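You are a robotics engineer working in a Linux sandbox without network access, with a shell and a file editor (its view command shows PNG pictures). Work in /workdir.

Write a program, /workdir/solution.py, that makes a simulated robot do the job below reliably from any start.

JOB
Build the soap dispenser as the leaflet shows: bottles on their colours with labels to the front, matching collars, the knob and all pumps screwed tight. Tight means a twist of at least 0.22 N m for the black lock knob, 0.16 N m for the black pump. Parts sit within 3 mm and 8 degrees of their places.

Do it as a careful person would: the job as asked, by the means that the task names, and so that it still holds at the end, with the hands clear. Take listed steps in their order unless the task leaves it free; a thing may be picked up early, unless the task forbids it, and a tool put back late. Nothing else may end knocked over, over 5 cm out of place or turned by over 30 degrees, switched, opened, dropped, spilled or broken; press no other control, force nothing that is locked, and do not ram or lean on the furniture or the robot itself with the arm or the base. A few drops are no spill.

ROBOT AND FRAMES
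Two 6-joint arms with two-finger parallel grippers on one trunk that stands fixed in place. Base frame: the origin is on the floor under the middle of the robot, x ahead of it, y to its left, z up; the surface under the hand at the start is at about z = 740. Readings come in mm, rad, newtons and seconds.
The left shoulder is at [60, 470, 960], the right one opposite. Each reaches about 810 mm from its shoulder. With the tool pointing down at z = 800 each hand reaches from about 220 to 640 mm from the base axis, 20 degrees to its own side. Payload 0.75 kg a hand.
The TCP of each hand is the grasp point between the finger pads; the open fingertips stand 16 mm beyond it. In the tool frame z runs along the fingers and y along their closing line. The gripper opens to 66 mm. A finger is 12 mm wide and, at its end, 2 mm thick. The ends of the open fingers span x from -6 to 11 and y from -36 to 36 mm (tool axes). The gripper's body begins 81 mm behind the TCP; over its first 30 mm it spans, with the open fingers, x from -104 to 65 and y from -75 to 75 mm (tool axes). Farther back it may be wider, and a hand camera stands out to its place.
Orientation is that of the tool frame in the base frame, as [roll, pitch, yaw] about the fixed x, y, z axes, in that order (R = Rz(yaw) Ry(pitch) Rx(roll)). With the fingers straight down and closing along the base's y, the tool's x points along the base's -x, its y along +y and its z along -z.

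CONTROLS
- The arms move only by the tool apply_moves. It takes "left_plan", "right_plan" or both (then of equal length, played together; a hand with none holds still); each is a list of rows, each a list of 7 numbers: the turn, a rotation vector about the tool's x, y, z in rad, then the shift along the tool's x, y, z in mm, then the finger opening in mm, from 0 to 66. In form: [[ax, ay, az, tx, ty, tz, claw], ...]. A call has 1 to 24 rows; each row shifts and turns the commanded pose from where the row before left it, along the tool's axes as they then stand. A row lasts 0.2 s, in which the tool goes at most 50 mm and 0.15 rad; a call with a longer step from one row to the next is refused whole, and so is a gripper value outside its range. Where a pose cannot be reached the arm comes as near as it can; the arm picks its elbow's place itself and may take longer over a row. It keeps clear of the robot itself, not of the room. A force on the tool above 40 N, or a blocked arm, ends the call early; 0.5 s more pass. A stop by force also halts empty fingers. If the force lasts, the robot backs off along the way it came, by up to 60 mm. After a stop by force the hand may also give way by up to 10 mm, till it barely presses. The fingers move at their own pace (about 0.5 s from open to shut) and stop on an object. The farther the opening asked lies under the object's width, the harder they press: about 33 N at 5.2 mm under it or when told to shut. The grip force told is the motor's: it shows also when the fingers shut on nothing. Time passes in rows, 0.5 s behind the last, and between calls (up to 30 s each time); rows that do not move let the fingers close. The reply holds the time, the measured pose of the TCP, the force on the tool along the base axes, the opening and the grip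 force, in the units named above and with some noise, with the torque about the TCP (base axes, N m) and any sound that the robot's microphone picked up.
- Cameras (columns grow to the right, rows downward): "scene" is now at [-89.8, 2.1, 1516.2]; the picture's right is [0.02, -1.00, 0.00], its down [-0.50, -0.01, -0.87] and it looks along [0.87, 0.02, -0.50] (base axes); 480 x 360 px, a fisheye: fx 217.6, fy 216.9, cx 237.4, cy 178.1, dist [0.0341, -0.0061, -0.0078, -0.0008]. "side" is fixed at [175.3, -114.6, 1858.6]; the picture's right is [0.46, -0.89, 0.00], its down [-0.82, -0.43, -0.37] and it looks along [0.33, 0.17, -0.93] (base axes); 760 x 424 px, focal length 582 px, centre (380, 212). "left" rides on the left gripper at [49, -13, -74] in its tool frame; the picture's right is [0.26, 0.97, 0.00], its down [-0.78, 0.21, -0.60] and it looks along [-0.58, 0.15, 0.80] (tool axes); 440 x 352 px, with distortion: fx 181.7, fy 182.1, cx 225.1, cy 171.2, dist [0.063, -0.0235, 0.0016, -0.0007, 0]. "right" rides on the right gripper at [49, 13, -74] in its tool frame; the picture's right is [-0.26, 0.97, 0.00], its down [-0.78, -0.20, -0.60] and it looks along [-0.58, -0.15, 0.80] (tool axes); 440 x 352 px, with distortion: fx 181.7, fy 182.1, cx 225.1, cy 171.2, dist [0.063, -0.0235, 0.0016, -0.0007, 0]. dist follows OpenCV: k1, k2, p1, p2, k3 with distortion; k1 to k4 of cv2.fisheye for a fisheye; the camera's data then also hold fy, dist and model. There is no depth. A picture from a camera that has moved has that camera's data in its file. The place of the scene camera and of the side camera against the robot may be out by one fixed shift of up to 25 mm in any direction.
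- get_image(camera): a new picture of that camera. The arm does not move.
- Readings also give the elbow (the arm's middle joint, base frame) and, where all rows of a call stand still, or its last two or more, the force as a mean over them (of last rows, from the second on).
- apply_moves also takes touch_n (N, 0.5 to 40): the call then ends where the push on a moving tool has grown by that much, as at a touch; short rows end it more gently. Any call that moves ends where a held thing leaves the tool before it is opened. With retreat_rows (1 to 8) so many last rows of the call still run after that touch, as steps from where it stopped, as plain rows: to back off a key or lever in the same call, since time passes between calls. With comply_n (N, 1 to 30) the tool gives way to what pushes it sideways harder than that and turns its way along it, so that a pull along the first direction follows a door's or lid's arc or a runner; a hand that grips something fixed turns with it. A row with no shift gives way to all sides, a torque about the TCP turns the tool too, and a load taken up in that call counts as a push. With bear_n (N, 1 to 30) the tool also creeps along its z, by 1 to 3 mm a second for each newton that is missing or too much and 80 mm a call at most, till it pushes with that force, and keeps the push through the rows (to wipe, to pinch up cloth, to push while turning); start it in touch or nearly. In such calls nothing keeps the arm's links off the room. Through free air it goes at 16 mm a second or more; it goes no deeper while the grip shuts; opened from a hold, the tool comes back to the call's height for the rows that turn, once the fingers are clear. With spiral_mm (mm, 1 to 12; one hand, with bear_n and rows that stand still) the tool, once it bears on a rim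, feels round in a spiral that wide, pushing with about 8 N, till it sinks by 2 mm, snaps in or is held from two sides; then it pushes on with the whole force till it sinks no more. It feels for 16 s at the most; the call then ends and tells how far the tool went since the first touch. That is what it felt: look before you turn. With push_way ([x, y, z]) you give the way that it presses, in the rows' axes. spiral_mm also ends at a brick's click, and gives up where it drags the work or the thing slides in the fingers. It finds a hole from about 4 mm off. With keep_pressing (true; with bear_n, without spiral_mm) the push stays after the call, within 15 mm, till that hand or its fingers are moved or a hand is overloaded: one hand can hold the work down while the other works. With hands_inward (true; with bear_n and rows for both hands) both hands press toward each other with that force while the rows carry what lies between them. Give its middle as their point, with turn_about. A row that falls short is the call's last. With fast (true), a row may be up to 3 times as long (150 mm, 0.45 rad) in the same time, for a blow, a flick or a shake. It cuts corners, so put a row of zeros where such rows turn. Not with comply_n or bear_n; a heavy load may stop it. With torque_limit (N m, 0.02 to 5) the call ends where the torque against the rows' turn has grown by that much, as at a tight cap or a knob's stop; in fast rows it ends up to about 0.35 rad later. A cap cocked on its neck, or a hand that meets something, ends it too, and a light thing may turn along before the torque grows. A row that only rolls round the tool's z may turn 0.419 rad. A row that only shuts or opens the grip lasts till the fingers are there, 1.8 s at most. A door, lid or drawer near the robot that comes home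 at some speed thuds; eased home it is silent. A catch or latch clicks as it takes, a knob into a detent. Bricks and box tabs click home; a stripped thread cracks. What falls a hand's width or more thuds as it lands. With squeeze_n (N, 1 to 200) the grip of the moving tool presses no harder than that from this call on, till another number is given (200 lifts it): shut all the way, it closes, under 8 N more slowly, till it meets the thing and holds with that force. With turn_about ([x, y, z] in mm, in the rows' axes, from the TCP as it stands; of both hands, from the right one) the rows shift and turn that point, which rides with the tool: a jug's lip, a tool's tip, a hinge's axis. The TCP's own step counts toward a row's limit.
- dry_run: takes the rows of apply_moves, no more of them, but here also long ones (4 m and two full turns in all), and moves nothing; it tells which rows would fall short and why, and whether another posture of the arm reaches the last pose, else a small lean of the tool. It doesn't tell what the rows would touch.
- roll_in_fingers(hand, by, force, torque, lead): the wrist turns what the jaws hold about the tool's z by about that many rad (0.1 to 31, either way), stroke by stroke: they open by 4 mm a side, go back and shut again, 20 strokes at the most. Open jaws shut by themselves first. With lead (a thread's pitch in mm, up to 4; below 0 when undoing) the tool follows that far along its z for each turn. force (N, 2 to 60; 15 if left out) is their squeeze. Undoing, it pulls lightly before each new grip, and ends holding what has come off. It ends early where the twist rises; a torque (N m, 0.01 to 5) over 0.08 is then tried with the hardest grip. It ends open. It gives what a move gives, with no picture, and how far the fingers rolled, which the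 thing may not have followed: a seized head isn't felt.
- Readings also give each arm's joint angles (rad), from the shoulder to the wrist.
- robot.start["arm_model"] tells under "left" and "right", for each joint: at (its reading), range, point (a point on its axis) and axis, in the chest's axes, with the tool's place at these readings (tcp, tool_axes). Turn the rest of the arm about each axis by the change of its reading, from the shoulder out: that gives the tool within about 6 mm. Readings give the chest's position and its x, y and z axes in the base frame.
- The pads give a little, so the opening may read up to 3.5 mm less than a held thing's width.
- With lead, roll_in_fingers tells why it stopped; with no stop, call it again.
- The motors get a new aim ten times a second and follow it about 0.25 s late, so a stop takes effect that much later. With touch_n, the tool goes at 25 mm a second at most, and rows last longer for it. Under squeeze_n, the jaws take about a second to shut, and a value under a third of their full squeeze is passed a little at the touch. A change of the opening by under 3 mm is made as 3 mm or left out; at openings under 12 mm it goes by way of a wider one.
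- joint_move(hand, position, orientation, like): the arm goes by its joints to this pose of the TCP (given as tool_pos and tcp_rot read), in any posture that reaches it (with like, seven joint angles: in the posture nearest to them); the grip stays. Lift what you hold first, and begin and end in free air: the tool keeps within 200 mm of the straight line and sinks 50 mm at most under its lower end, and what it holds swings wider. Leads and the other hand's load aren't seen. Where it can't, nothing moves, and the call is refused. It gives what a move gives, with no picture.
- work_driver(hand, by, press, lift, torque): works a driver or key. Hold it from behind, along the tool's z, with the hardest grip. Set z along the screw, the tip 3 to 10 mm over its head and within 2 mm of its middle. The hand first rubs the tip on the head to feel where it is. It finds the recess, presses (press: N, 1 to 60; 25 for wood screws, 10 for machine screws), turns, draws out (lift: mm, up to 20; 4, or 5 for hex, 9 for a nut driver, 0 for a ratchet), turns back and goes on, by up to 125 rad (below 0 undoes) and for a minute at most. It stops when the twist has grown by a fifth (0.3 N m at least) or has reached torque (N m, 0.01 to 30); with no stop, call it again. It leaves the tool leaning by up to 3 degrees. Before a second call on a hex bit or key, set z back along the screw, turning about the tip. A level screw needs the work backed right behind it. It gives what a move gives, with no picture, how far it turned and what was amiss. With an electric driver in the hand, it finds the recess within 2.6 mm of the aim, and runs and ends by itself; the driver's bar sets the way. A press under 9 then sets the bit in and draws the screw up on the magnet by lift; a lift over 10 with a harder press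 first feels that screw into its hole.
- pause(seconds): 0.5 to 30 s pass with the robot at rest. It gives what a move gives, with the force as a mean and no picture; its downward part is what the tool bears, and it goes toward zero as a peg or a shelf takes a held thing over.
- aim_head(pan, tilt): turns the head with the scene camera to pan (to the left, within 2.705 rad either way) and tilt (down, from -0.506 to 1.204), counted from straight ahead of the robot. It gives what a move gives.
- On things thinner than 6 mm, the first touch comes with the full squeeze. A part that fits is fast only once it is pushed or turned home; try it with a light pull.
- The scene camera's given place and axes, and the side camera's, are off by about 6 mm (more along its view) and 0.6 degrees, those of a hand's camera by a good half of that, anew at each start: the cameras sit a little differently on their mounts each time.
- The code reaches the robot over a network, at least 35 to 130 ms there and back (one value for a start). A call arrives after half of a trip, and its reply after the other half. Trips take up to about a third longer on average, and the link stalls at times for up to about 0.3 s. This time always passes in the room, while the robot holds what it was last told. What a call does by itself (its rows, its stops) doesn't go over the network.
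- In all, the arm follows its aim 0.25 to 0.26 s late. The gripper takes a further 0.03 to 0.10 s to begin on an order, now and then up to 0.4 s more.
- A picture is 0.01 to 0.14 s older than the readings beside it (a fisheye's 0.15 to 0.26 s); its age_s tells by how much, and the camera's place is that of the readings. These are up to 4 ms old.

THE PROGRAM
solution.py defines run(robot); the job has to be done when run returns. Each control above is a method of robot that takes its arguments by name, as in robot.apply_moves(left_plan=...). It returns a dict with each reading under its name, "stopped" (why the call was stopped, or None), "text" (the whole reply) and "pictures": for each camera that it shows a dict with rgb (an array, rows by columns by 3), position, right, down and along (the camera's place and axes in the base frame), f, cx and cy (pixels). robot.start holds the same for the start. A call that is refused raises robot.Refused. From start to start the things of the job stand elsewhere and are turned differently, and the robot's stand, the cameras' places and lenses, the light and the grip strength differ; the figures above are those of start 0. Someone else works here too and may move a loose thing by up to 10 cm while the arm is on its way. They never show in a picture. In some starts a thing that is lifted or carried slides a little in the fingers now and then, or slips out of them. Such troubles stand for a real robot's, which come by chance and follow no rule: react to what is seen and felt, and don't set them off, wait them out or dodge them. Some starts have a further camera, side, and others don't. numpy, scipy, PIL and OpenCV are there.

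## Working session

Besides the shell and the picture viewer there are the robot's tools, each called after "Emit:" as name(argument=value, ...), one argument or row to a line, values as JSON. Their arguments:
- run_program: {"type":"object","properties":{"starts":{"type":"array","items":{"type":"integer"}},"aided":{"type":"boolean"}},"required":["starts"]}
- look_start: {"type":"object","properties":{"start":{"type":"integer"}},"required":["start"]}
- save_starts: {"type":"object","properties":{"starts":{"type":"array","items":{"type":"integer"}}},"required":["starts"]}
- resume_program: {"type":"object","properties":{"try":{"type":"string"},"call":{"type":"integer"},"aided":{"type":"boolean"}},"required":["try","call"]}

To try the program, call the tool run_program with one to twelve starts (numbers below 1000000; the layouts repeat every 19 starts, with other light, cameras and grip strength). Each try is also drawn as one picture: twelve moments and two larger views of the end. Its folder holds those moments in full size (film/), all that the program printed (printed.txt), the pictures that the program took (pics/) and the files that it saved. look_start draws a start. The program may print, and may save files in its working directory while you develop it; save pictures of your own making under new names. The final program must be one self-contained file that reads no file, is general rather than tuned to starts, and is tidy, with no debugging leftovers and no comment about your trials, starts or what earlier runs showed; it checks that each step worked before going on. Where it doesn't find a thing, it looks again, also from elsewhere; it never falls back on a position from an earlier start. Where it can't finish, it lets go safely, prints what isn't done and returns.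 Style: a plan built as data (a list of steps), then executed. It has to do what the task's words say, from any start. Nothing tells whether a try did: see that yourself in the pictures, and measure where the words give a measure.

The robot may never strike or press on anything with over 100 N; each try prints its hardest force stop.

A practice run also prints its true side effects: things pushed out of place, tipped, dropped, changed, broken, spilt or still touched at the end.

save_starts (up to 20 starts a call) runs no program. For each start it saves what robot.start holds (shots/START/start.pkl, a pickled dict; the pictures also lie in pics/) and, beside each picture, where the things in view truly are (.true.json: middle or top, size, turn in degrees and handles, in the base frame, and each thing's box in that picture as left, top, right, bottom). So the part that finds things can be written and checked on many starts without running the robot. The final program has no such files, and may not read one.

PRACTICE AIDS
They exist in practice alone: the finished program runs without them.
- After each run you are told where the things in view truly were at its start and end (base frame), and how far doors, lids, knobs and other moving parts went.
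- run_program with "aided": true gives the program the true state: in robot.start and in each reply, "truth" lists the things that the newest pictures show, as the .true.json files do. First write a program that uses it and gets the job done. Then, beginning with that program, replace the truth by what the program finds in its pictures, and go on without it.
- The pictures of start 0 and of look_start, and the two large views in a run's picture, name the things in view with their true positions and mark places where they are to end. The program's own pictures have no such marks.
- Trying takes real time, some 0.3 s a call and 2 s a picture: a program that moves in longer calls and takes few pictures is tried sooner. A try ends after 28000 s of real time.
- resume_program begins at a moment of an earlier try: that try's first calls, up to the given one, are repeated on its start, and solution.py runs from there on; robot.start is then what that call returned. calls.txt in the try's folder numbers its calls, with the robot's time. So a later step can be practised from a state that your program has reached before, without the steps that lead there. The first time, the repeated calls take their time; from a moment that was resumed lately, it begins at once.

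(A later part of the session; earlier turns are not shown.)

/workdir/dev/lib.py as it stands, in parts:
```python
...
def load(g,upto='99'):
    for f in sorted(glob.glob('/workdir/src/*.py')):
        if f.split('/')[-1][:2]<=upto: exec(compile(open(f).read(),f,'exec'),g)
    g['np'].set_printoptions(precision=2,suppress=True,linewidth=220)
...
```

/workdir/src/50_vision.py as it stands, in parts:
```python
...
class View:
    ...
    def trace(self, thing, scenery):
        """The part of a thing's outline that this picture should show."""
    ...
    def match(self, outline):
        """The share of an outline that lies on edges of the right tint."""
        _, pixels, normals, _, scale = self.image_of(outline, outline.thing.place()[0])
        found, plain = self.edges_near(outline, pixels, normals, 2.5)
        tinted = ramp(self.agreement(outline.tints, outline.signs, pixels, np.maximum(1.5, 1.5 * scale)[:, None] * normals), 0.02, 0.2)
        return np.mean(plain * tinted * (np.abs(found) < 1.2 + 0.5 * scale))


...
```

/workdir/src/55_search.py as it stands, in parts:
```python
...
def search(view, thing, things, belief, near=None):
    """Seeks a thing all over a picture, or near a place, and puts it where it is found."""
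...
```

```bash
cd /workdir && sed -n '/STEP 0/,$p' runs/026_start0/trace.txt | cut -c1-260 | head -50
```

```text
#21 t73 STEP 0 stand the orange bottle on its colour
#21 t73  plan orange bottle left cost 4.3 lean 0.00 via [240.   0.]
#23 t78   look l take 0.4s  rack 0.77/81  orbo 0.97/127 (-2,10,1|1)  grbo 0.84/43 (0,9,1|1)  blbo 0.93/64 (-2,11,1|1)  stan 0.70/103 (4,10,-0|0)  orco 0.66/69 (-1,8,0|0)  grco 0.58/70 (-1,7,0|-0)  pump 0.78/23 (10,11,-1|0 t90:90)  pump 0.70/59 (7,10,1|-0 t91:9
#25 t80   look l take 0.3s  rack 0.83/59  orbo 0.97/137 (-2,10,1|1)  grbo 0.88/62 (0,10,1|1)  blbo 0.96/48 (-2,11,1|1)  stan 0.65/108 (4,10,-0|0)  orco 0.63/30 (-1,8,0|-0)  pump 0.68/19 (10,11,0|0 t91:90)  pump 0.71/62 (7,11,1|-0 t91:90)  pump 0.66/19 (11,10,-
#26 t81     settle [1] True (0.1,-0.4,-1.0) 6mrad q3 1.35
#27 t82     grip [1] 0 -> 22.8 F(-2,0,3) grip 32.9
#29 t84   look l take 0.4s  rack 0.84/31  ^orbo 0.94/110 (-2,11,-0|1)  blbo 0.91/23 (-2,11,1|1)  stan 0.88/23 (4,10,-0|0)  orco 0.60/66 (-1,8,0|0)  grco 0.60/39 (-1,7,0|-0)  pump 0.82/28 (11,11,0|0 t91:90)  pump 0.68/14 (7,11,1|-0 t91:90)
#29 t84  plan orange bottle left cost 4.3 lean 0.01 via [240. -24.]
#32 t92   look l put 0.2s  ^orbo 0.81/110 (4,5,-0|1)  plat 0.97/41 (4,8,-0|0)
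#34 t94     settle [2] True (-1.2,-0.9,2.9) 4mrad q3 1.16
#35 t94   look l put>aim 0.2s  ^orbo 0.79/110 (4,5,-1|1)  plat 0.97/39 (4,8,-0|0)
#40 t99     settle [5] True (0.1,-1.0,-0.9) 5mrad q3 1.15
#41 t100     lower [1] True depth 8.9 moved (-0.7,-0.0,-7.6) F(0,-1,7) w 22.8
#43 t102     grip [1] 50 -> 49.8 F(-0,-2,3) grip 0.0
#45 t104   look l put 0.9s  orbo! 0.10/137 (28,5,2|0 t0:21)  plat 0.97/36 (4,8,-0|0)
#45 t104  TROUBLE the orange bottle is not where it was put
#47 t106     grip [1] 50.0 -> 49.8 F(1,-3,-3) grip 0.0
#50 t111   look l seek 0.8s  rack 0.94/34  orbo! 0.09/151 (28,5,2|0 t0:20)  grbo 0.87/39 (1,9,1|1)  stan 0.94/121 (5,10,-0|0)  plat 0.91/203 (4,7,-0|0)  pump 0.55/14 (11,9,-6|0 t91:90)  knob 1.00/22 (7,8,0|0)
#52 t114   look l seek 0.7s  orbo! 0.15/151 (28,5,2|0 t0:20)  stan 0.96/191 (5,10,-0|0)  plat 0.93/230 (4,7,-0|1)
#54 t119   look l seek 0.6s  orbo! 0.13/111 (28,5,2|0 t0:20)  grbo 0.99/73 (1,9,1|1)  blbo 1.00/49 (-1,11,1|2)  stan 0.95/120 (4,10,-0|0)  plat 0.80/197 (4,7,-0|1)  grco 0.64/25 (-1,6,0|-0)  blco 0.87/11 (-0,6,0|-0)  knob 1.00/11 (7,8,0|-0)
#56 t123   look l seek 0.8s  rack 0.90/127  orbo! 0.09/133 (28,5,2|0 t0:20)  stan 0.95/138 (4,10,-0|0)  plat 0.89/247 (4,7,-0|1)  pump 0.88/32 (7,10,1|-0 t91:90)  pump 0.31/19 (11,9,-6|0 t91:90)  knob 1.00/18 (7,8,0|0)
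#58 t126   look l seek 0.9s  rack 0.92/147  orbo! 0.08/153 (28,5,2|0 t0:20)  grbo 0.75/34 (1,10,1|1)  stan 0.94/125 (5,10,-0|0)  plat 0.94/246 (4,7,-0|1)  pump 0.91/59 (7,10,1|-0 t91:90)  pump 0.42/12 (11,9,-5|0 t91:90)  knob 1.00/18 (7,8,0|-0)
#60 t128   look l seek 0.5s  rack 0.97/71 (10,9,0|1)  stan 0.96/63 (5,10,-0|1)  plat 0.94/93 (4,7,-0|1)  pump 0.92/69 (7,10,1|-0 t91:90)  pump 0.33/10 (11,9,-5|0 t91:90)  knob 1.00/24 (7,8,0|-0)
#62 t131   look l seek 0.4s  rack 0.82/81 (10,9,0|1)  grbo 0.70/55 (1,10,1|1)  stan 0.95/175 (5,10,-0|1)  plat 0.97/183 (4,7,-0|1)  pump 0.84/51 (8,9,1|-0 t91:90)
#64 t134   look l seek 0.7s  rack 0.84/131  blbo 0.96/33 (-1,11,1|2)  stan 0.90/114 (5,10,-0|1)  plat 0.91/182 (4,7,-0|1)  orco 0.71/69 (-1,8,0|-0)  grco 0.72/78 (-1,6,0|-0)  blco 0.93/69 (-0,6,0|0)  pump 0.92/15 (11,9,1|0 t91:90)  pump 0.80/63 (7,9,1|-0 t91:9
#66 t138   look l seek 0.6s  rack 0.88/152 (10,8,0|1)  stan 0.93/114 (5,10,-0|1)  pump 0.79/13 (12,9,0|0 t91:90)  pump 0.79/78 (7,9,1|-0 t91:90)  pump 0.36/24 (12,9,-5|0 t91:90)  knob 1.00/31 (7,8,0|-0)
#68 t141   look l seek 0.5s  orbo! 0.00/20 (28,5,2|0 t0:20)  grbo 0.92/157 (1,10,1|1)  blbo 1.00/53 (-1,11,1|2)  stan 0.89/86 (5,10,-0|1)  plat 0.89/263 (4,7,-0|1)  orco 0.77/55 (-1,8,0|0)  knob 1.00/21 (7,8,0|-0)
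#70 t145   look l seek 0.6s  rack 0.77/123 (10,8,0|1)  grbo 0.93/71 (1,10,1|1)  blbo 1.00/75 (-1,12,1|2)  stan 0.81/235 (5,10,-0|1)  pump 0.89/63 (8,9,1|-0 t91:90)
#72 t148   look l seek 0.5s  rack 0.93/221 (10,8,0|1)  pump 1.00/11 (12,9,0|0 t91:90)  pump 0.75/54 (8,9,1|-0 t91:90)  pump 0.48/23 (12,8,-5|0 t91:90)  knob 1.00/28 (7,7,0|0)
#74 t152   look l seek 0.6s  rack 0.91/111 (10,8,0|1)  stan 1.00/9 (5,9,-0|1)  pump 0.82/68 (8,9,1|-0 t91:90)  pump 0.86/14 (12,8,-5|0 t91:90)
#76 t155   look l seek 0.5s  rack 0.88/16  grbo 1.00/64 (1,9,1|1)  blbo 1.00/118 (-1,11,1|2)  stan 0.98/243 (5,9,-0|1)  pump 1.00/15 (8,9,1|-0 t91:90)
#78 t159   look l seek 0.5s  rack 0.90/124 (10,8,0|1)  stan 0.96/78 (5,9,-0|1)  plat 1.00/16 (4,7,-0|1)  pump 1.00/11 (12,9,0|0 t91:90)  pump 0.90/79 (8,9,1|-0 t91:90)  pump 0.30/18 (12,8,-5|0 t91:90)  knob 1.00/29 (8,7,0|0)
#80 t164   look l seek 0.4s  grbo 0.89/179 (1,9,1|1)  blbo 1.00/68 (-1,11,1|2)  stan 0.99/29 (5,9,-0|1)  orco 0.73/51 (-1,8,0|-0)  grco 0.92/57 (-1,6,0|0)
#82 t166   look l seek 0.3s  blbo 1.00/77 (-1,11,1|2)  plat 0.98/66 (4,7,-0|1)  grco 0.97/65 (-1,6,0|0)  blco 0.72/66 (-0,6,0|0)
#85 t173   look r seek 0.6s  rack 0.93/130 (7,6,0|1)  pump 0.60/104 (5,7,1|-0 t91:90)  pump 0.72/56 (8,7,-5|0 t91:90)  pump 1.00/23 (7,7,-4|-0 t83:90)
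#88 t180   look l seek 0.3s  grbo 0.94/163 (0,8,1|1)  blbo 0.99/85 (-1,9,1|1)  stan 0.77/78 (3,8,-0|0)  pump 0.67/9 (5,7,1|-0 t91:90)
#91 t185   look r seek 0.1s  
#93 t188   look r seek 0.3s  rack 1.00/29  pump 1.00/11 (5,7,1|-0 t91:90)
#96 t194   look l seek 0.4s  grco 0.58/54 (-2,5,0|0)
#98 t196   look l seek 0.3s  grbo 0.95/67 (-0,8,1|1)  orco 0.70/62 (-1,6,0|-0)  grco 0.88/67 (-2,5,0|-0)
#101 t202   look r seek 0.4s  rack 0.98/103 (6,6,0|1)  pump 1.00/15 (8,7,-0|0 t91:90)
#104 t208   look l seek 0.2s  grbo 1.00/25 (-0,8,1|1)  blbo 0.97/28 (-1,9,1|2)
#106 t213   look l seek 0.7s  orbo! 0.09/150 (28,5,2|0 t0:20)  stan 0.96/221 (3,7,-0|0)  plat 0.93/236 (2,5,-0|0)
#108 t216   look l seek 0.8s  rack 0.95/91  orbo! 0.11/141 (28,5,2|0 t0:20)  stan 0.94/101 (3,7,-0|0)  plat 0.95/199 (2,5,-0|0)  pump 0.99/85 (5,7,1|-0 t91:90)  knob 1.00/23 (5,6,0|-0)
#110 t219   look l seek 0.7s  rack 0.83/139 (7,6,0|1)  orbo! 0.09/71 (28,5,2|0 t0:20)  plat 1.00/27 (2,5,-0|0)  pump 0.69/91 (5,7,1|-0 t91:90)  pump 0.67/15 (8,6,-5|0 t91:90)  knob 1.00/34 (5,6,0|0)
#112 t222   look l seek 0.9s  rack 0.88/44  orbo! 0.06/124 (28,5,2|0 t0:20)  stan 0.89/121 (3,7,-0|0)  plat 0.75/200 (2,5,-0|0)  pump 0.65/64 (5,7,1|-0 t91:90)  knob 1.00/16 (5,6,0|0)
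#114 t226   look l seek 1.0s  orbo! 0.08/107 (28,5,2|0 t0:20)  grbo 0.92/171 (0,7,1|1)  stan 0.69/70 (3,7,-0|0)  plat 0.65/131 (2,5,-0|0)  orco 1.00/11 (-1,6,0|0)  blco 0.60/63 (-1,5,0|-0)  pump 0.61/30 (5,7,1|-0 t91:90)
#116 t230   look l seek 0.4s  rack 0.85/95 (6,6,0|1)  stan 1.00/9 (3,7,-0|0)  plat 0.87/24 (2,5,-0|0)  pump 0.75/12 (8,7,-0|0 t91:90)  pump 0.74/87 (5,7,1|-0 t91:90)  pump 0.48/15 (8,7,-5|0 t91:90)  knob 1.00/25 (5,6,0|-0)
#118 t233   look l seek 0.6s  rack 0.96/39  orbo! 0.00/37 (28,5,2|0 t0:20)  grbo 0.86/113 (0,7,1|1)  blbo 0.95/103 (-1,9,1|2)  stan 0.99/136 (3,7,-0|0)  plat 0.86/214 (2,5,-0|0)  orco 1.00/70 (-1,6,0|0)  grco 0.85/77 (-2,5,0|-0)  pump 0.80/75 (5,7,1|-0 t91:90)
#120 t236   look l seek 0.3s NEW orbo rack 0.74/71  orbo 0.49/67 (18,1,2|-0 t0:20)  grbo 0.93/121 (0,8,1|1)  blbo 0.98/64 (-1,9,1|2)  stan 0.87/119 (4,8,-0|0)  plat 0.94/129 (3,6,-0|0)  pump 0.77/22 (9,7,0|0 t91:90)  pump 0.68/54 (5,7,1|-0 t91:90)
```

View /workdir/runs/026_start0/film.png

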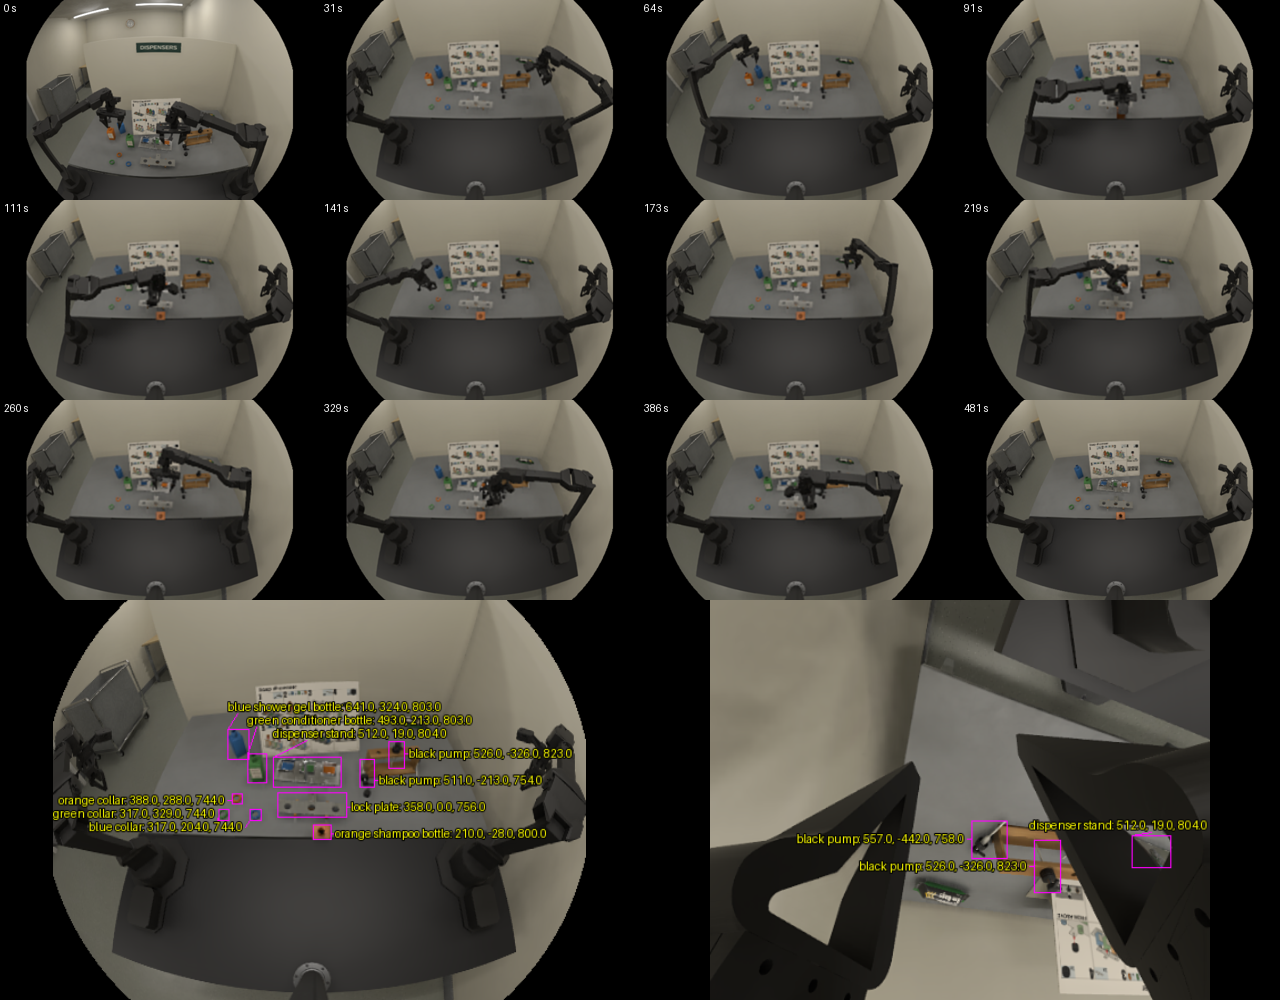

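```bash
cd /workdir && cat > dev/show.py <<'EOF'
# usage: show.py RUN from_step to_step [names to keep in look lines]
import sys,re,glob
run=glob.glob(f'/workdir/runs/{sys.argv[1]}*')[0]; lo,hi=int(sys.argv[2]),int(sys.argv[3]); keep=sys.argv[4].split(',') if len(sys.argv)>4 else None
on=lo<0; n=0; mx=int(sys.argv[5]) if len(sys.argv)>5 else 90
for l in open(run+'/trace.txt'):
    m=re.search(r'STEP (\d+)',l)
    if m: on=lo<=int(m[1])<=hi
    if not on: continue
    l=l.rstrip()
    if ' look ' in l:
        if keep is None or keep==['']: continue
        m=re.match(r'(.*? [\d.]+s )(.*)',l); parts=[p.strip() for p in m[2].split('  ') if p.strip()]
        l=m[1]+'  '.join(p for p in parts if any(p.lstrip('^').startswith(k) for k in keep) or p.startswith('NEW') or '!' in p)
    print(re.sub(r'(?<=\S) {3,}',' ',l)[:230]); n+=1
    if n>=mx: break
EOF
python3 dev/show.py 026_start5 3 3 plat,stan,orbo,blbo 60
```

```text
#102 t192 STEP 3 lay the lock plate over the necks
#102 t192  plan plate right cost 1.3 lean 0.30
#105 t203 look r take 0.6s orbo 0.67/104 (7,-1,0|0)  blbo 0.90/82 (6,-2,0|-0)  stan 0.71/60 (5,-0,-0|0)  plat 0.58/244 (7,-2,-0|-1)  blco! 0.33/63 (8,-2,1|0)
#107 t205 look r take 1.1s orbo 0.42/49 (7,-1,0|0)  stan 0.44/64 (5,-0,-0|-0)  plat 0.55/155 (7,-2,-0|-1)  blbo 0.86/72 (6,-2,0|-2)
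#108 t207 settle [1] True (0.6,-0.5,-0.2) 4mrad q3 1.67
#109 t208 grip [1] 0 -> 31.2 F(-3,-6,3) grip 33.4
#111 t210 look r take 0.2s stan 0.83/30 (6,-0,-0|-0)  ^plat 0.79/103 (6,-1,0|-0 t2:1)
#111 t210  plan plate right cost 0.2 lean 0.31
#113 t213 look r put 0.7s ^plat 0.70/118 (7,-2,-0|-0)
#115 t216 settle [2] True (0.1,1.5,2.9) 8mrad q3 0.83
#116 t216 look r put>aim 0.7s ^plat 0.64/121 (6,-3,-0|-0)
#120 t220 settle [4] True (0.7,0.2,1.4) 5mrad q3 0.83
#122 t226 lower [2] True depth 12.1 moved (0.1,-0.9,-13.2) F(-5,-4,-0) w 31.2
#123 t228  TROUBLE the plate does not go all the way down
#124 t229  plan plate right cost 2.2 lean 0.29
#126 t231 look r put 0.8s ^plat 0.12/118 (8,-4,0|-0 t0:20)
#128 t234 settle [2] True (-0.4,-0.2,1.8) 3mrad q3 0.84
#129 t234 look r put>aim 1.2s ^plat 0.24/119 (8,-2,-2|-2 t0:16)
#129 t234 settle [0] True (-0.2,-0.2,2.0) 3mrad q3 0.84
#130 t236 lower [1] True depth 11.5 moved (1.1,-0.3,-8.9) F(0,2,3) w 28.5
#133 t242 grip [1] 52 -> 52.3 F(-2,-3,-1) grip 0.0
#135 t243 look r put 2.0s orbo 1.00/25 (6,-1,0|-1)  blbo 0.70/117 (5,-3,0|-2)  plat! 0.17/156 (8,-3,1|-1)
#135 t243  TROUBLE the plate is not where it was put
#137 t247 grip [1] 52.0 -> 52.3 F(3,3,-3) grip 0.1
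#140 t252 look r seek 0.9s NEW plat blco rack 0.53/160 (5,-4,0|-0)  orbo 0.69/61 (6,-1,0|-0)  blbo 0.54/77 (5,-3,1|-2)  stan 0.55/45 (5,-1,-0|0)  plat 0.58/136 (6,-1,1|-1)
#140 t252  plan plate right cost 1.4 lean -0.30
#142 t256 look r take 1.3s orbo 0.48/37 (6,-2,0|-0)  blbo 0.34/37 (5,-3,1|-2)  stan 0.55/48 (5,-1,-0|-0)  plat 0.58/118 (5,-1,1|-0)
#144 t259 look r take 0.6s blbo 0.58/18 (4,-3,1|-3)  stan 0.62/18 (5,-2,-0|-0)  plat 0.59/72 (5,-1,1|-0)
#147 t263 settle [3] True (-0.1,0.1,0.4) 2mrad q3 0.90
#148 t264 grip [1] 0 -> 31.2 F(0,-0,1) grip 33.0
#150 t267 look r take 0.2s blbo 0.73/35 (4,-3,1|-2)  stan 0.53/17 (5,-2,-0|-0)  ^plat 0.81/72 (6,-4,1|-0)
#150 t267  plan plate right cost 0.1 lean -0.32
#152 t269 look r put 0.9s blbo 0.61/44 (4,-3,1|-2)  stan 0.27/19 (5,-2,-0|-0)  ^plat 0.84/70 (6,-3,-1|-0 t1:2)
#153 t270 settle [1] True (0.3,0.5,-0.4) 5mrad q3 0.86
#154 t270 look r put>aim 0.8s blbo 0.62/35 (4,-3,1|-2)  stan 0.40/13 (5,-2,-0|-0)  ^plat 0.91/69 (5,-3,-1|-0)
#155 t272 settle [1] True (-0.1,-0.2,0.9) 6mrad q3 0.85
#156 t274 lower [1] True depth 12.6 moved (1.3,-0.1,-10.6) F(0,3,0) w 31.2
#157 t276  TROUBLE the plate does not go all the way down
#158 t278  plan plate right cost 2.2 lean -0.30
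#160 t279 look r put 0.7s blbo 0.66/40 (4,-4,1|-2)  stan 0.45/14 (5,-2,-0|-0)  ^plat 0.87/75 (6,-3,-2|-0 t9:11)
#161 t282 settle [1] True (-0.9,-0.6,-0.2) 5mrad q3 0.61
#162 t282 look r put>aim 0.5s orbo 0.80/42 (4,-3,-1|0)  blbo 0.60/50 (4,-4,1|-2)  stan 0.49/49 (5,-2,-0|-0)  ^plat 0.81/77 (5,-3,-1|-0 t1:2)
#163 t283 settle [1] True (0.2,-0.1,-0.9) 3mrad q3 0.60
#164 t285 lower [1] True depth 14.4 moved (1.1,0.4,-14.7) F(3,4,1) w 31.2
#165 t287  TROUBLE the plate does not go all the way down
#166 t288  plan plate right cost 4.6 lean -0.13
#168 t290 look r put 0.5s orbo 0.85/44 (5,-3,0|0)  blbo 0.58/51 (4,-4,1|-2)  stan 0.41/46 (5,-2,-0|-0)  ^plat 0.73/91 (5,-3,-3|0 t7:12)
#171 t294 >> put>aim>settle right hand out of reach, approached as far as the arm can: row 3 (row 3: the arm is stretched; short by 8.0 mm and 0.017 rad)
#171 t294 settle [3] False (5.6,5.7,8.8) 48mrad q3 0.25
#172 t294 look r put>aim 0.5s blbo 0.59/47 (6,-2,-0|-2)  stan 0.42/62 (5,-2,-0|-0)  orbo 0.82/41 (5,-2,-1|1)  ^plat 0.88/77 (3,-4,-3|-0 t7:9)
#178 t305 settle [6] False (24.3,21.9,25.7) 94mrad q3 0.28
#179 t305 look r put>aim 1.5s blbo 0.50/60 (15,6,-6|-3 t0:14)  stan 0.03/83 (5,-2,-0|-0)  ^plat 0.38/100 (-1,-5,-14|2 t6:12)  orbo 0.98/38 (4,1,-7|-0 t10:13)
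#185 t318 settle [6] False (30.8,23.4,32.2) 129mrad q3 0.33
#186 t318 look r put>aim 1.2s blbo 0.04/56 (18,5,-6|-4 t0:16)  stan 0.46/89 (4,-3,-0|-0)  ^plat 0.14/97 (-1,-7,-22|2 t7:17)  orbo 0.86/45 (3,5,-8|-4 t12:14)
#192 t332 settle [6] False (26.4,25.8,28.2) 120mrad q3 0.30
#193 t333 lower [1] True depth -14.6 moved (-7.5,-13.1,-3.5) F(4,3,3) w 24.6
#194 t338  TROUBLE the plate slipped out of the fingers
#196 t340 grip [1] 48.6 -> 48.8 F(3,3,-0) grip 0.0
#199 t346 look r seek 4.5s orbo 0.05/72 (166,-27,9|-0 t12:159)  blbo 0.01/84 (64,-11,34|-0 t0:118)  stan 0.22/37 (4,-3,-0|-0)
#201 t352 look r seek 1.1s NEW plat orbo 0.06/85 (166,-27,9|-0 t12:159)  blbo 0.09/111 (64,-11,34|-0 t0:118)  stan 0.18/25 (4,-3,-0|-0)  plat 0.91/20 (182,-42,-14|-0 t0:180)
```

View /workdir/runs/026_start5/film.png

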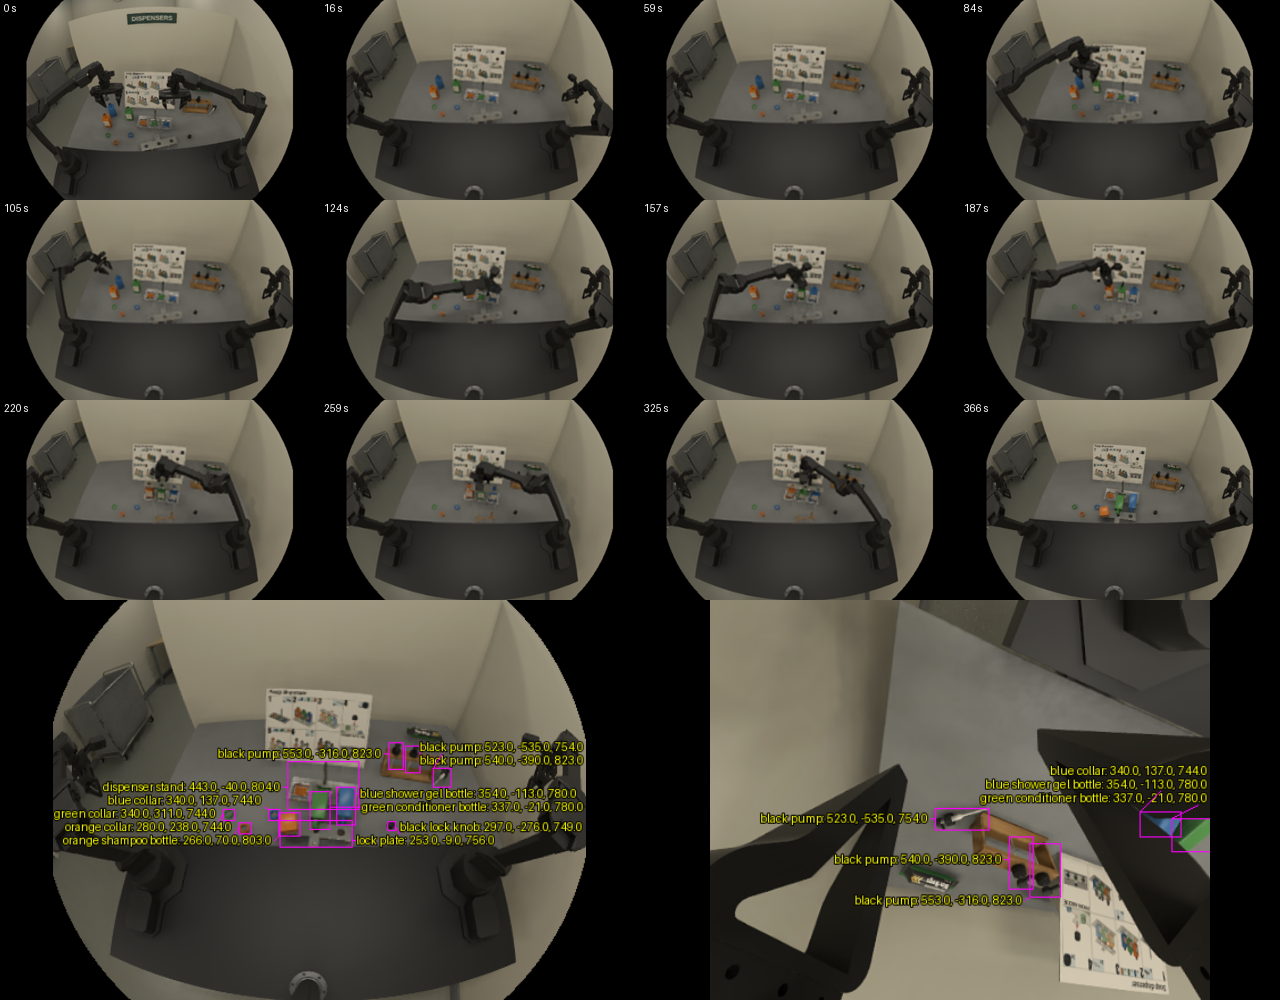

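```bash
cd /workdir && cat > dev/calls.py <<'EOF'
# usage: calls.py RUN lo hi : read pose, force per call
import sys,glob,pickle,numpy as np
run=glob.glob(f'/workdir/runs/{sys.argv[1]}*')[0]
for n,c,w,a,r in pickle.load(open(run+'/calls.pk','rb')):
    if int(sys.argv[2])<=n<=int(sys.argv[3]) and c=='apply_moves':
        s='left' if 'left_plan' in a else 'right'; rows=np.array(a[s+'_plan'])
        print(n,w,s[0],len(rows),'pos',np.round(r[s+'_tool_pos'],1),'rot',np.round(r[s+'_tcp_rot'],3),'F',np.round(r[s+'_wrist_force']).astype(int),'M',r[s+'_moment'],'w',r[s+'_grip_width'],r['stopped'] or '')
EOF
python3 dev/calls.py 026_start5 119 133; python3 dev/calls.py 026_start5 155 165; python3 dev/show.py 026_start10 3 4 plat,knob 70; python3 dev/show.py 026_start2 3 3 plat
```

```text
119 put>aim>settle r 2 pos [470.5 -47.  888.2] rot [-3.131  0.258  3.006] F [ 1  3 -4] M [0.01, -0.16, 0.01] w 31.2 
120 put>aim>settle r 1 pos [471.1 -46.6 889.5] rot [-3.133  0.262  3.004] F [ 3  3 -4] M [-0.03, 0.06, 0.0] w 31.2 
121 put>lower>lower r 5 pos [472.4 -44.9 883.7] rot [3.138 0.269 3.   ] F [1 1 4] M [-0.21, 0.29, -0.05] w 31.2 
122 put>lower>lower r 17 pos [471.2 -47.5 876.4] rot [-3.133  0.255  3.002] F [-5 -4  0] M [-0.19, 0.0, -0.03] w 31.2 
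123 put r 8 pos [473.5 -47.1 862.6] rot [-3.138  0.272  2.998] F [0 0 8] M [-0.22, 0.21, -0.06] w 30.0 
124 recover>recover r 5 pos [472.4 -47.9 896. ] rot [-3.133  0.266  3.002] F [ 2  0 -5] M [0.03, -0.21, 0.0] w 28.5 
125 put>travel r 4 pos [471.8 -46.5 901.3] rot [-3.14   0.268  3.002] F [ 3  4 -4] M [0.08, -0.17, 0.03] w 28.5 
127 put>aim>settle r 3 pos [471.2 -44.9 894.8] rot [3.141 0.264 3.009] F [1 3 4] M [-0.38, 0.21, -0.04] w 28.5 
128 put>aim>settle r 2 pos [472.1 -46.4 889.2] rot [-3.14   0.266  3.   ] F [-4 -3  1] M [-0.03, 0.05, -0.01] w 28.5 
130 put>lower>lower r 5 pos [473.2 -46.7 880.3] rot [-3.14   0.267  3.002] F [0 2 3] M [-0.3, 0.28, -0.05] w 28.5 
131 put r 9 pos [474.7 -47.7 859.5] rot [-3.14   0.272  3.004] F [2 1 3] M [-0.35, 0.1, 0.06] w 28.5 
132 put>let_go r 1 pos [474.2 -48.1 859. ] rot [-3.136  0.269  3.004] F [-6 -8  1] M [-0.08, -0.17, 0.07] w 28.5 
133 put>let_go>grip r 1 pos [474.2 -48.1 859. ] rot [-3.136  0.269  3.004] F [-2 -3 -1] M [0.12, -0.09, 0.02] w 52.3 
155 put>aim>settle r 1 pos [467.8 -46.  889.4] rot [ 3.131 -0.269 -0.143] F [ -8 -11  -2] M [0.03, -0.13, 0.05] w 31.2 
156 put>lower>lower r 6 pos [469.2 -46.2 878.8] rot [ 3.135 -0.276 -0.145] F [0 3 0] M [-0.12, 0.13, -0.03] w 31.2 
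157 put r 9 pos [469.7 -45.3 871.1] rot [ 3.14 -0.29 -0.15] F [-7 -7 14] M [0.05, -0.06, -0.07] w 31.2 
158 recover>recover r 5 pos [469.7 -46.9 897.3] rot [ 3.129 -0.29  -0.152] F [ 0  1 -5] M [0.07, -0.2, 0.07] w 31.2 
159 put>travel r 4 pos [467.2 -47.3 898.7] rot [ 3.126 -0.271 -0.141] F [ -9 -10  -3] M [0.13, -0.2, 0.04] w 31.2 
161 put>aim>settle r 5 pos [469.8 -45.2 892.3] rot [ 3.135 -0.113 -0.138] F [-11 -11  -2] M [0.08, -0.18, 0.03] w 31.2 
163 put>aim>settle r 1 pos [469.1 -45.4 892.5] rot [ 3.136 -0.103 -0.14 ] F [-1  0  0] M [-0.18, 0.02, 0.02] w 31.2 
164 put>lower>lower r 6 pos [470.2 -45.  877.8] rot [ 3.142 -0.1   -0.147] F [3 4 1] M [-0.16, 0.02, 0.03] w 31.2 
165 put r 8 pos [471.8 -45.4 866.7] rot [-3.14  -0.108 -0.143] F [ 1  1 13] M [-0.13, 0.21, -0.01] w 28.5 
#106 t225 STEP 3 lay the lock plate over the necks
#106 t225  plan plate right cost 1.2 lean 0.40
#110 t237 look r take 0.3s plat 0.84/255 (4,4,-0|0)  knob 1.00/20 (6,4,-0|0)
#112 t239 look r take 0.2s plat 0.71/166 (4,4,-0|0)
#113 t240 settle [1] True (0.1,-0.6,1.3) 6mrad q3 1.68
#114 t241 grip [1] 0 -> 31.3 F(-3,-3,3) grip 22.5
#116 t243 look r take 0.2s ^plat 0.74/105 (3,4,-1|1)
#116 t243  plan plate right cost 0.1 lean 0.39
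#118 t246 look r put 0.8s ^plat 0.76/118 (4,6,-0|1 t2:2)
#119 t248 settle [1] True (2.5,0.4,2.6) 9mrad q3 0.87
#120 t248 look r put>aim 0.7s ^plat 0.74/123 (5,4,-5|1 t2:1)
#121 t249 settle [1] True (0.7,-0.2,1.1) 5mrad q3 0.85
#122 t249 look r put>aim 0.8s ^plat 0.65/122 (5,4,-5|1 t1:2)
#123 t251 settle [1] True (-0.3,0.2,0.1) 2mrad q3 0.85
#124 t253 lower [1] True depth 13.4 moved (1.0,-0.2,-16.9) F(0,0,2) w 31.5
#127 t256 grip [1] 52 -> 52.4 F(-7,-8,0) grip 0.1
#129 t258 look r put 2.0s plat! 0.19/164 (6,5,0|0)
#129 t258  TROUBLE the plate is not where it was put
#131 t262 grip [1] 52.0 -> 52.4 F(6,9,-2) grip 0.1
#134 t265 look r seek 4.5s plat! 0.33/140 (6,6,0|0)  knob 1.00/22 (6,5,-0|0)
#137 t276 look r seek 0.3s NEW plat rack 0.83/60 (8,6,0|0)  plat 0.70/86 (5,6,-0|0 t2:0)  knob 1.00/39 (6,5,-0|0)
#137 t276  plan plate right cost 1.4 lean -0.30
#139 t280 look r take 0.5s plat 0.68/116 (3,6,-1|-1)
#141 t283 look r take 0.8s plat 0.62/69 (2,6,0|-1)
#145 t287 settle [4] True (0.4,0.1,-1.5) 7mrad q3 0.91
#146 t288 grip [1] 0 -> 31.5 F(6,8,0) grip 23.3
#148 t290 look r take 0.4s ^plat 0.85/74 (7,3,2|1)
#148 t290  plan plate right cost 0.2 lean -0.31
#150 t292 look r put 1.0s ^plat 0.90/74 (6,4,-0|1)
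#153 t296 settle [3] True (-0.6,0.5,5.0) 3mrad q3 0.87
#154 t296 look r put>aim 0.8s ^plat 0.85/73 (6,4,-0|1)
#157 t300 settle [3] True (-0.2,-0.0,-2.1) 7mrad q3 0.87
#158 t302 lower [1] True depth 15.6 moved (0.3,1.4,-11.2) F(2,2,3) w 31.5
#159 t305  TROUBLE the plate does not go all the way down
#160 t306  plan plate right cost 2.1 lean -0.31
#162 t308 look r put 0.9s ^plat 0.88/71 (6,4,0|0 t15:14)
#163 t311 settle [1] True (0.9,-0.3,-2.8) 8mrad q3 1.04
#164 t311 look r put>aim 0.7s ^plat 0.85/97 (6,5,-1|-0)
#166 t313 settle [2] True (0.4,0.4,0.5) 7mrad q3 1.05
#167 t315 lower [1] True depth 13.0 moved (1.1,0.4,-8.7) F(-2,-1,3) w 31.5
#170 t319 grip [1] 52 -> 52.5 F(-0,-0,2) grip 0.1
#172 t321 look r put 0.2s plat 0.83/89 (6,6,2|-0)
#172 t321 put [12] off (-2.4,-0.6,1.7) turn (0.3,1.5,1.2)
#172 t321 STEP 4 set the lock knob on the post
#172 t321  plan knob right cost 0.4 lean 0.40
#175 t330 look r take 0.8s pump! 0.32/41 (7,3,1|7)  knob 0.77/48 (6,4,-0|-0)
#177 t332 look r take 1.0s NEW pump rack 0.78/203 (7,5,0|0)  pump! 0.34/79 (21,12,-0|-129)  knob 0.63/50 (6,4,-0|0)
#181 t336 settle [4] True (0.4,0.2,-1.0) 23mrad q3 2.09
#182 t337 grip [1] 0 -> 26.5 F(-1,1,1) grip 22.7
#184 t339 look r take 0.3s NEW pump rack 0.77/150 (8,5,0|0)  ^knob 1.00/32 (6,4,-0|-0)
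#184 t339  plan knob right cost 0.0 lean 0.39
#186 t344 look r put 0.3s plat 0.56/85 (5,5,-0|1)  ^knob 0.97/32 (4,7,-1|-0 t0:2)
#189 t347 settle [3] True (0.1,-0.8,-1.3) 6mrad q3 1.04
#190 t347 look r put>aim 0.4s plat 0.59/84 (5,5,0|1)  ^knob 0.97/32 (4,7,-1|-0 t1:2)
#191 t348 settle [1] True (-0.1,-0.2,-2.0) 6mrad q3 1.04
#193 t354 lower [2] False depth 15.5 moved (2.4,1.4,-8.7) F(1,-1,10) w 26.5
#195 t357 settle [1] True (-0.2,-0.7,-2.8) 8mrad q3 1.03
#196 t357 look r put>aim 0.4s plat 0.58/84 (5,5,0|1)  ^knob 1.00/32 (4,7,-1|0 t1:2)
#197 t358 settle [1] True (0.6,-0.1,-1.5) 9mrad q3 1.03
#199 t364 lower [2] False depth 15.0 moved (2.2,1.3,-8.0) F(1,0,10) w 26.4
#201 t366 settle [1] True (-0.3,-0.6,0.0) 5mrad q3 1.02
#202 t366 look r put>aim 0.4s plat 0.53/79 (5,5,0|1)  ^knob 1.00/32 (4,7,-1|-0 t0:3)
#207 t370 settle [5] True (0.1,0.5,1.2) 15mrad q3 1.01
#209 t376 lower [2] True depth 12.3 moved (-0.4,3.3,-11.8) F(1,2,1) w 26.4
#211 t377 grip [1] 52 -> 52.4 F(-1,-0,1) grip 0.0
#213 t379 look r put 0.2s plat 0.69/98 (5,5,0|1)  knob 0.82/50 (5,7,-2|0)
#213 t379 put [29] off (3.3,-0.2,-2.0) turn (0.3,0.7,0.7)
#213 t379  TROUBLE the knob does not sit in its place
#215 t381 grip [1] 52.0 -> 52.4 F(7,8,-1) grip 0.1
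#216 t382  plan knob right cost 0.7 lean 0.70
#97 t210 STEP 3 lay the lock plate over the necks
#97 t210  plan plate right cost 1.8 lean 0.10
#101 t222 look r take 0.3s plat 0.96/193 (-4,-1,-0|-0)
#103 t224 look r take 0.1s plat 0.93/140 (-4,-1,-0|-0)
#106 t227 settle [3] True (-1.1,0.0,1.3) 10mrad q3 2.15
#107 t229 grip [1] 0 -> 29.8 F(-1,-1,2) grip 32.8
#109 t230 look r take 0.5s ^plat 0.85/104 (-4,-0,-0|-0)
#109 t230  plan plate right cost 0.1 lean 0.11
#111 t234 look r put 1.0s ^plat 0.97/106 (-4,-1,-1|-0)
#114 t238 settle [3] True (3.2,0.7,1.8) 9mrad q3 1.35
#115 t238 look r put>aim 0.9s ^plat 0.93/105 (-4,-2,-1|-0)
#116 t240 settle [1] True (0.2,-0.6,1.7) 10mrad q3 1.35
#117 t241 lower [1] True depth 11.8 moved (0.9,0.4,-11.4) F(1,0,1) w 29.8
#120 t246 grip [1] 52 -> 51.6 F(0,1,2) grip 0.1
#122 t247 look r put 0.7s plat 0.77/96 (-4,-2,-1|-1)
#122 t247 put [13] off (0.3,0.9,0.0) turn (-0.3,-0.0,-0.0)
```

```bash
cd /workdir && cat dev/joints.py; cat dev/lib.py; python3 dev/joints.py 026_start10 118 124;  python3 dev/joints.py 026_start10 186 209
```

```text
from lib import *; load(globals(),'10')
run=sys.argv[1]; lo,hi=int(sys.argv[2]),int(sys.argv[3])
L=pickle.load(open(f'/workdir/runs/{run}/calls.pk','rb'))
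def rp(r,s): return frame(Rotation.from_euler('xyz',r[s+'_tcp_rot']).as_matrix(),r[s+'_tool_pos'])
st=pickle.load(open(f'/workdir/shots/{int(run.split("start")[1])%19}/start.pkl','rb'))
last=st; cmd={s:rp(st,s) for s in SIDE}
np.set_printoptions(precision=0,suppress=True,linewidth=250,formatter={'float':lambda x:f'{x:5.0f}'})
for n,c,w,a,r in L:
    if c=='apply_moves':
        s='left' if 'left_plan' in a else 'right'; c0=joints_for(s,cmd[s])
        for row in a[s+'_plan']: cmd[s]=cmd[s]@nudge(np.array(row[:6]))
        if r['stopped'] or 'out of reach' in r['text']: cmd[s]=rp(r,s)
        q0,q1,c1=joints_for(s,rp(last,s)),joints_for(s,rp(r,s)),joints_for(s,cmd[s])
        if lo<=n<=hi: print(n,s[0],f"{w.split('>')[-1]:7}{len(a[s+'_plan']):3}",'dcmd',1e3*(c1-c0),'dq',1e3*(q1-q0),'lead',1e3*(c1-q1),'F',np.array(r[s+'_wrist_force']),f"dt {r['t']-last['t']:.1f}")
    if 'left_tool_pos' in r: last=r
import glob,sys,pickle,time
sys.path.insert(0,'/workdir/dev')
def load(g,upto='99'):
    for f in sorted(glob.glob('/workdir/src/*.py')):
        if f.split('/')[-1][:2]<=upto: exec(compile(open(f).read(),f,'exec'),g)
    g['np'].set_printoptions(precision=2,suppress=True,linewidth=220)
def draw(v,outlines,zoom=2,mask=True,gamma=0.75):
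    import cv2,numpy as np
    im=(255*(v.lens['rgb']/255.)**gamma).astype(np.uint8)
    if mask: im[(v.clear==0)&(cv2.dilate(v.clear,np.ones((3,3),np.uint8))>0)]=(120,0,120)
    im=cv2.resize(im,None,fx=zoom,fy=zoom,interpolation=cv2.INTER_CUBIC)
    for o in outlines:
        if not len(o): continue
        _,px,n,_,sc=v.image_of(o,o.thing.place()[0]); f,pl=v.edges_near(o,px,n,2.5)
        for p,ff,w in zip(px,f,pl):
            q=((p+0.5)*zoom-0.5+0.5).astype(int)
            if 0<=q[0]<im.shape[1]-1 and 0<=q[1]<im.shape[0]-1: im[q[1]:q[1]+(zoom>1)+1,q[0]:q[0]+(zoom>1)+1]=(255,255,0) if w>0.5 and abs(ff)<1.3 else (255,0,0)
    return im
119 r settle   2 dcmd [   -8    34   -55    41    35   -29] dq [   -2    34   -48    41    34   -30] lead [   -1    13   -16    -1     3    -2] F [   -7   -10    -3] dt 1.8
121 r settle   2 dcmd [   -6   -36   -14    22     0    -3] dq [   -5    -1   -18    23     4    -6] lead [   -2   -23   -12    -2    -1     1] F [    5     8    -4] dt 1.7
123 r settle   1 dcmd [   -5     0    -0    10     0     5] dq [   -5    -2     1    10    -1     2] lead [   -1   -20   -13    -2     0     4] F [    1     3    -4] dt 1.5
124 r lower    6 dcmd [   -0    44    45    -4   -46    11] dq [   -2    18    22    -1   -36    12] lead [    1     6    10    -5    -9     3] F [    0     0     2] dt 1.8
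187 r settle   2 dcmd [   11    14   -10    -0    -6   -13] dq [    7    16     5    -1   -10    -6] lead [    1     4     4     1    -9    -8] F [   -5    -7    -1] dt 1.3
188 r settle   2 dcmd [  -13   -27    -7     0     8    -4] dq [   -8     0    -1     5     0   -10] lead [   -4   -23    -2    -4    -1    -2] F [    1     0    -4] dt 1.0
189 r settle   2 dcmd [    9    -4    -6    -5     4    12] dq [    3    -8    -2    -3    -2     5] lead [    1   -19    -6    -5     5     5] F [    8     9    -1] dt 0.9
191 r settle   1 dcmd [   -8     0    -0     6     4     0] dq [   -2    -0    -2     2     5     3] lead [   -5   -19    -5    -1     4     2] F [    4     5    -2] dt 1.2
192 r lower    7 dcmd [    0    39    39    -0   -52     0] dq [   -2     8    20    -0   -47     5] lead [   -3    12    14    -1    -2    -2] F [    2     3    11] dt 2.0
193 r lower   17 dcmd [    6     0     0    -1     1    -3] dq [   -1    -2     4     3    -2    -4] lead [    3    14    10    -5     1    -1] F [    1    -1    10] dt 3.9
194 r put      4 dcmd [   -2   -48   -45    -0    46     0] dq [    1   -10   -25    -0    40     1] lead [    0   -23   -10    -5     7    -2] F [    1     1    -4] dt 1.4
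195 r settle   2 dcmd [    2    39     0    -0    10    -4] dq [    2     4    -1    -3     9    -1] lead [    0    11    -9    -2     8    -5] F [   -5    -5    -1] dt 0.9
197 r settle   1 dcmd [   -9     0    -0    10     4    -5] dq [   -4     3    -3    14     7   -10] lead [   -4     8    -6    -7     5    -0] F [   -6    -6    -1] dt 1.2
198 r lower    6 dcmd [   -0    14    40    -0   -49     0] dq [   -0     8    16    -1   -35     2] lead [   -4    14    19    -6    -9    -2] F [   -2    -1     7] dt 1.8
199 r lower   17 dcmd [    5    -0     0    -0     1     0] dq [    1    -6    14    -5   -18     7] lead [    0    20     4    -1     9    -8] F [    1     0    10] dt 4.0
200 r put      4 dcmd [    0   -53   -39    -6    38     8] dq [    1    -4   -34    -2    46    -2] lead [   -1   -28    -1    -4     2     2] F [    3     3    -4] dt 1.3
201 r settle   2 dcmd [   -4    49   -16     1    24     0] dq [    0    12    -8     1    15     1] lead [   -5     9    -9    -4    11     1] F [   -4    -3     2] dt 1.0
203 r settle   1 dcmd [   -2     0    -0     4     3    -4] dq [   -2     2     0     1     5    -4] lead [   -5     7    -9    -1     9    -0] F [   -7    -7    -1] dt 1.2
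204 r settle   1 dcmd [    0     0    -0     3   -14     0] dq [    0     2    -5     1    -2     4] lead [   -5     6    -5     1    -3    -4] F [   -4    -4     1] dt 0.7
205 r settle   1 dcmd [    0     0    -0     2    16    -4] dq [   -2    -1     1     8    12    -6] lead [   -3     6    -5    -4     1    -1] F [   -8    -7     0] dt 0.8
206 r settle   1 dcmd [    7     0    -0   -12   -15    11] dq [    0     0    -0    -8   -21     4] lead [    3     6    -5    -8     6     6] F [    2     3     1] dt 0.7
207 r settle   1 dcmd [    2     0     0     7    14     0] dq [    1     2    -4     3    19    -0] lead [    4     4    -1    -4     2     6] F [   -5    -5    -0] dt 0.8
208 r lower    5 dcmd [    0    13    33    -0   -32     0] dq [    2    -2    23    -2   -31     6] lead [    2    19     9    -2     1    -0] F [   -5    -6     7] dt 1.5
209 r lower   17 dcmd [    0    -0   -12     1     1    -7] dq [    3    19   -15    -3     2     1] lead [   -1    -1    12     2    -1    -8] F [    1     2     1] dt 4.0
```

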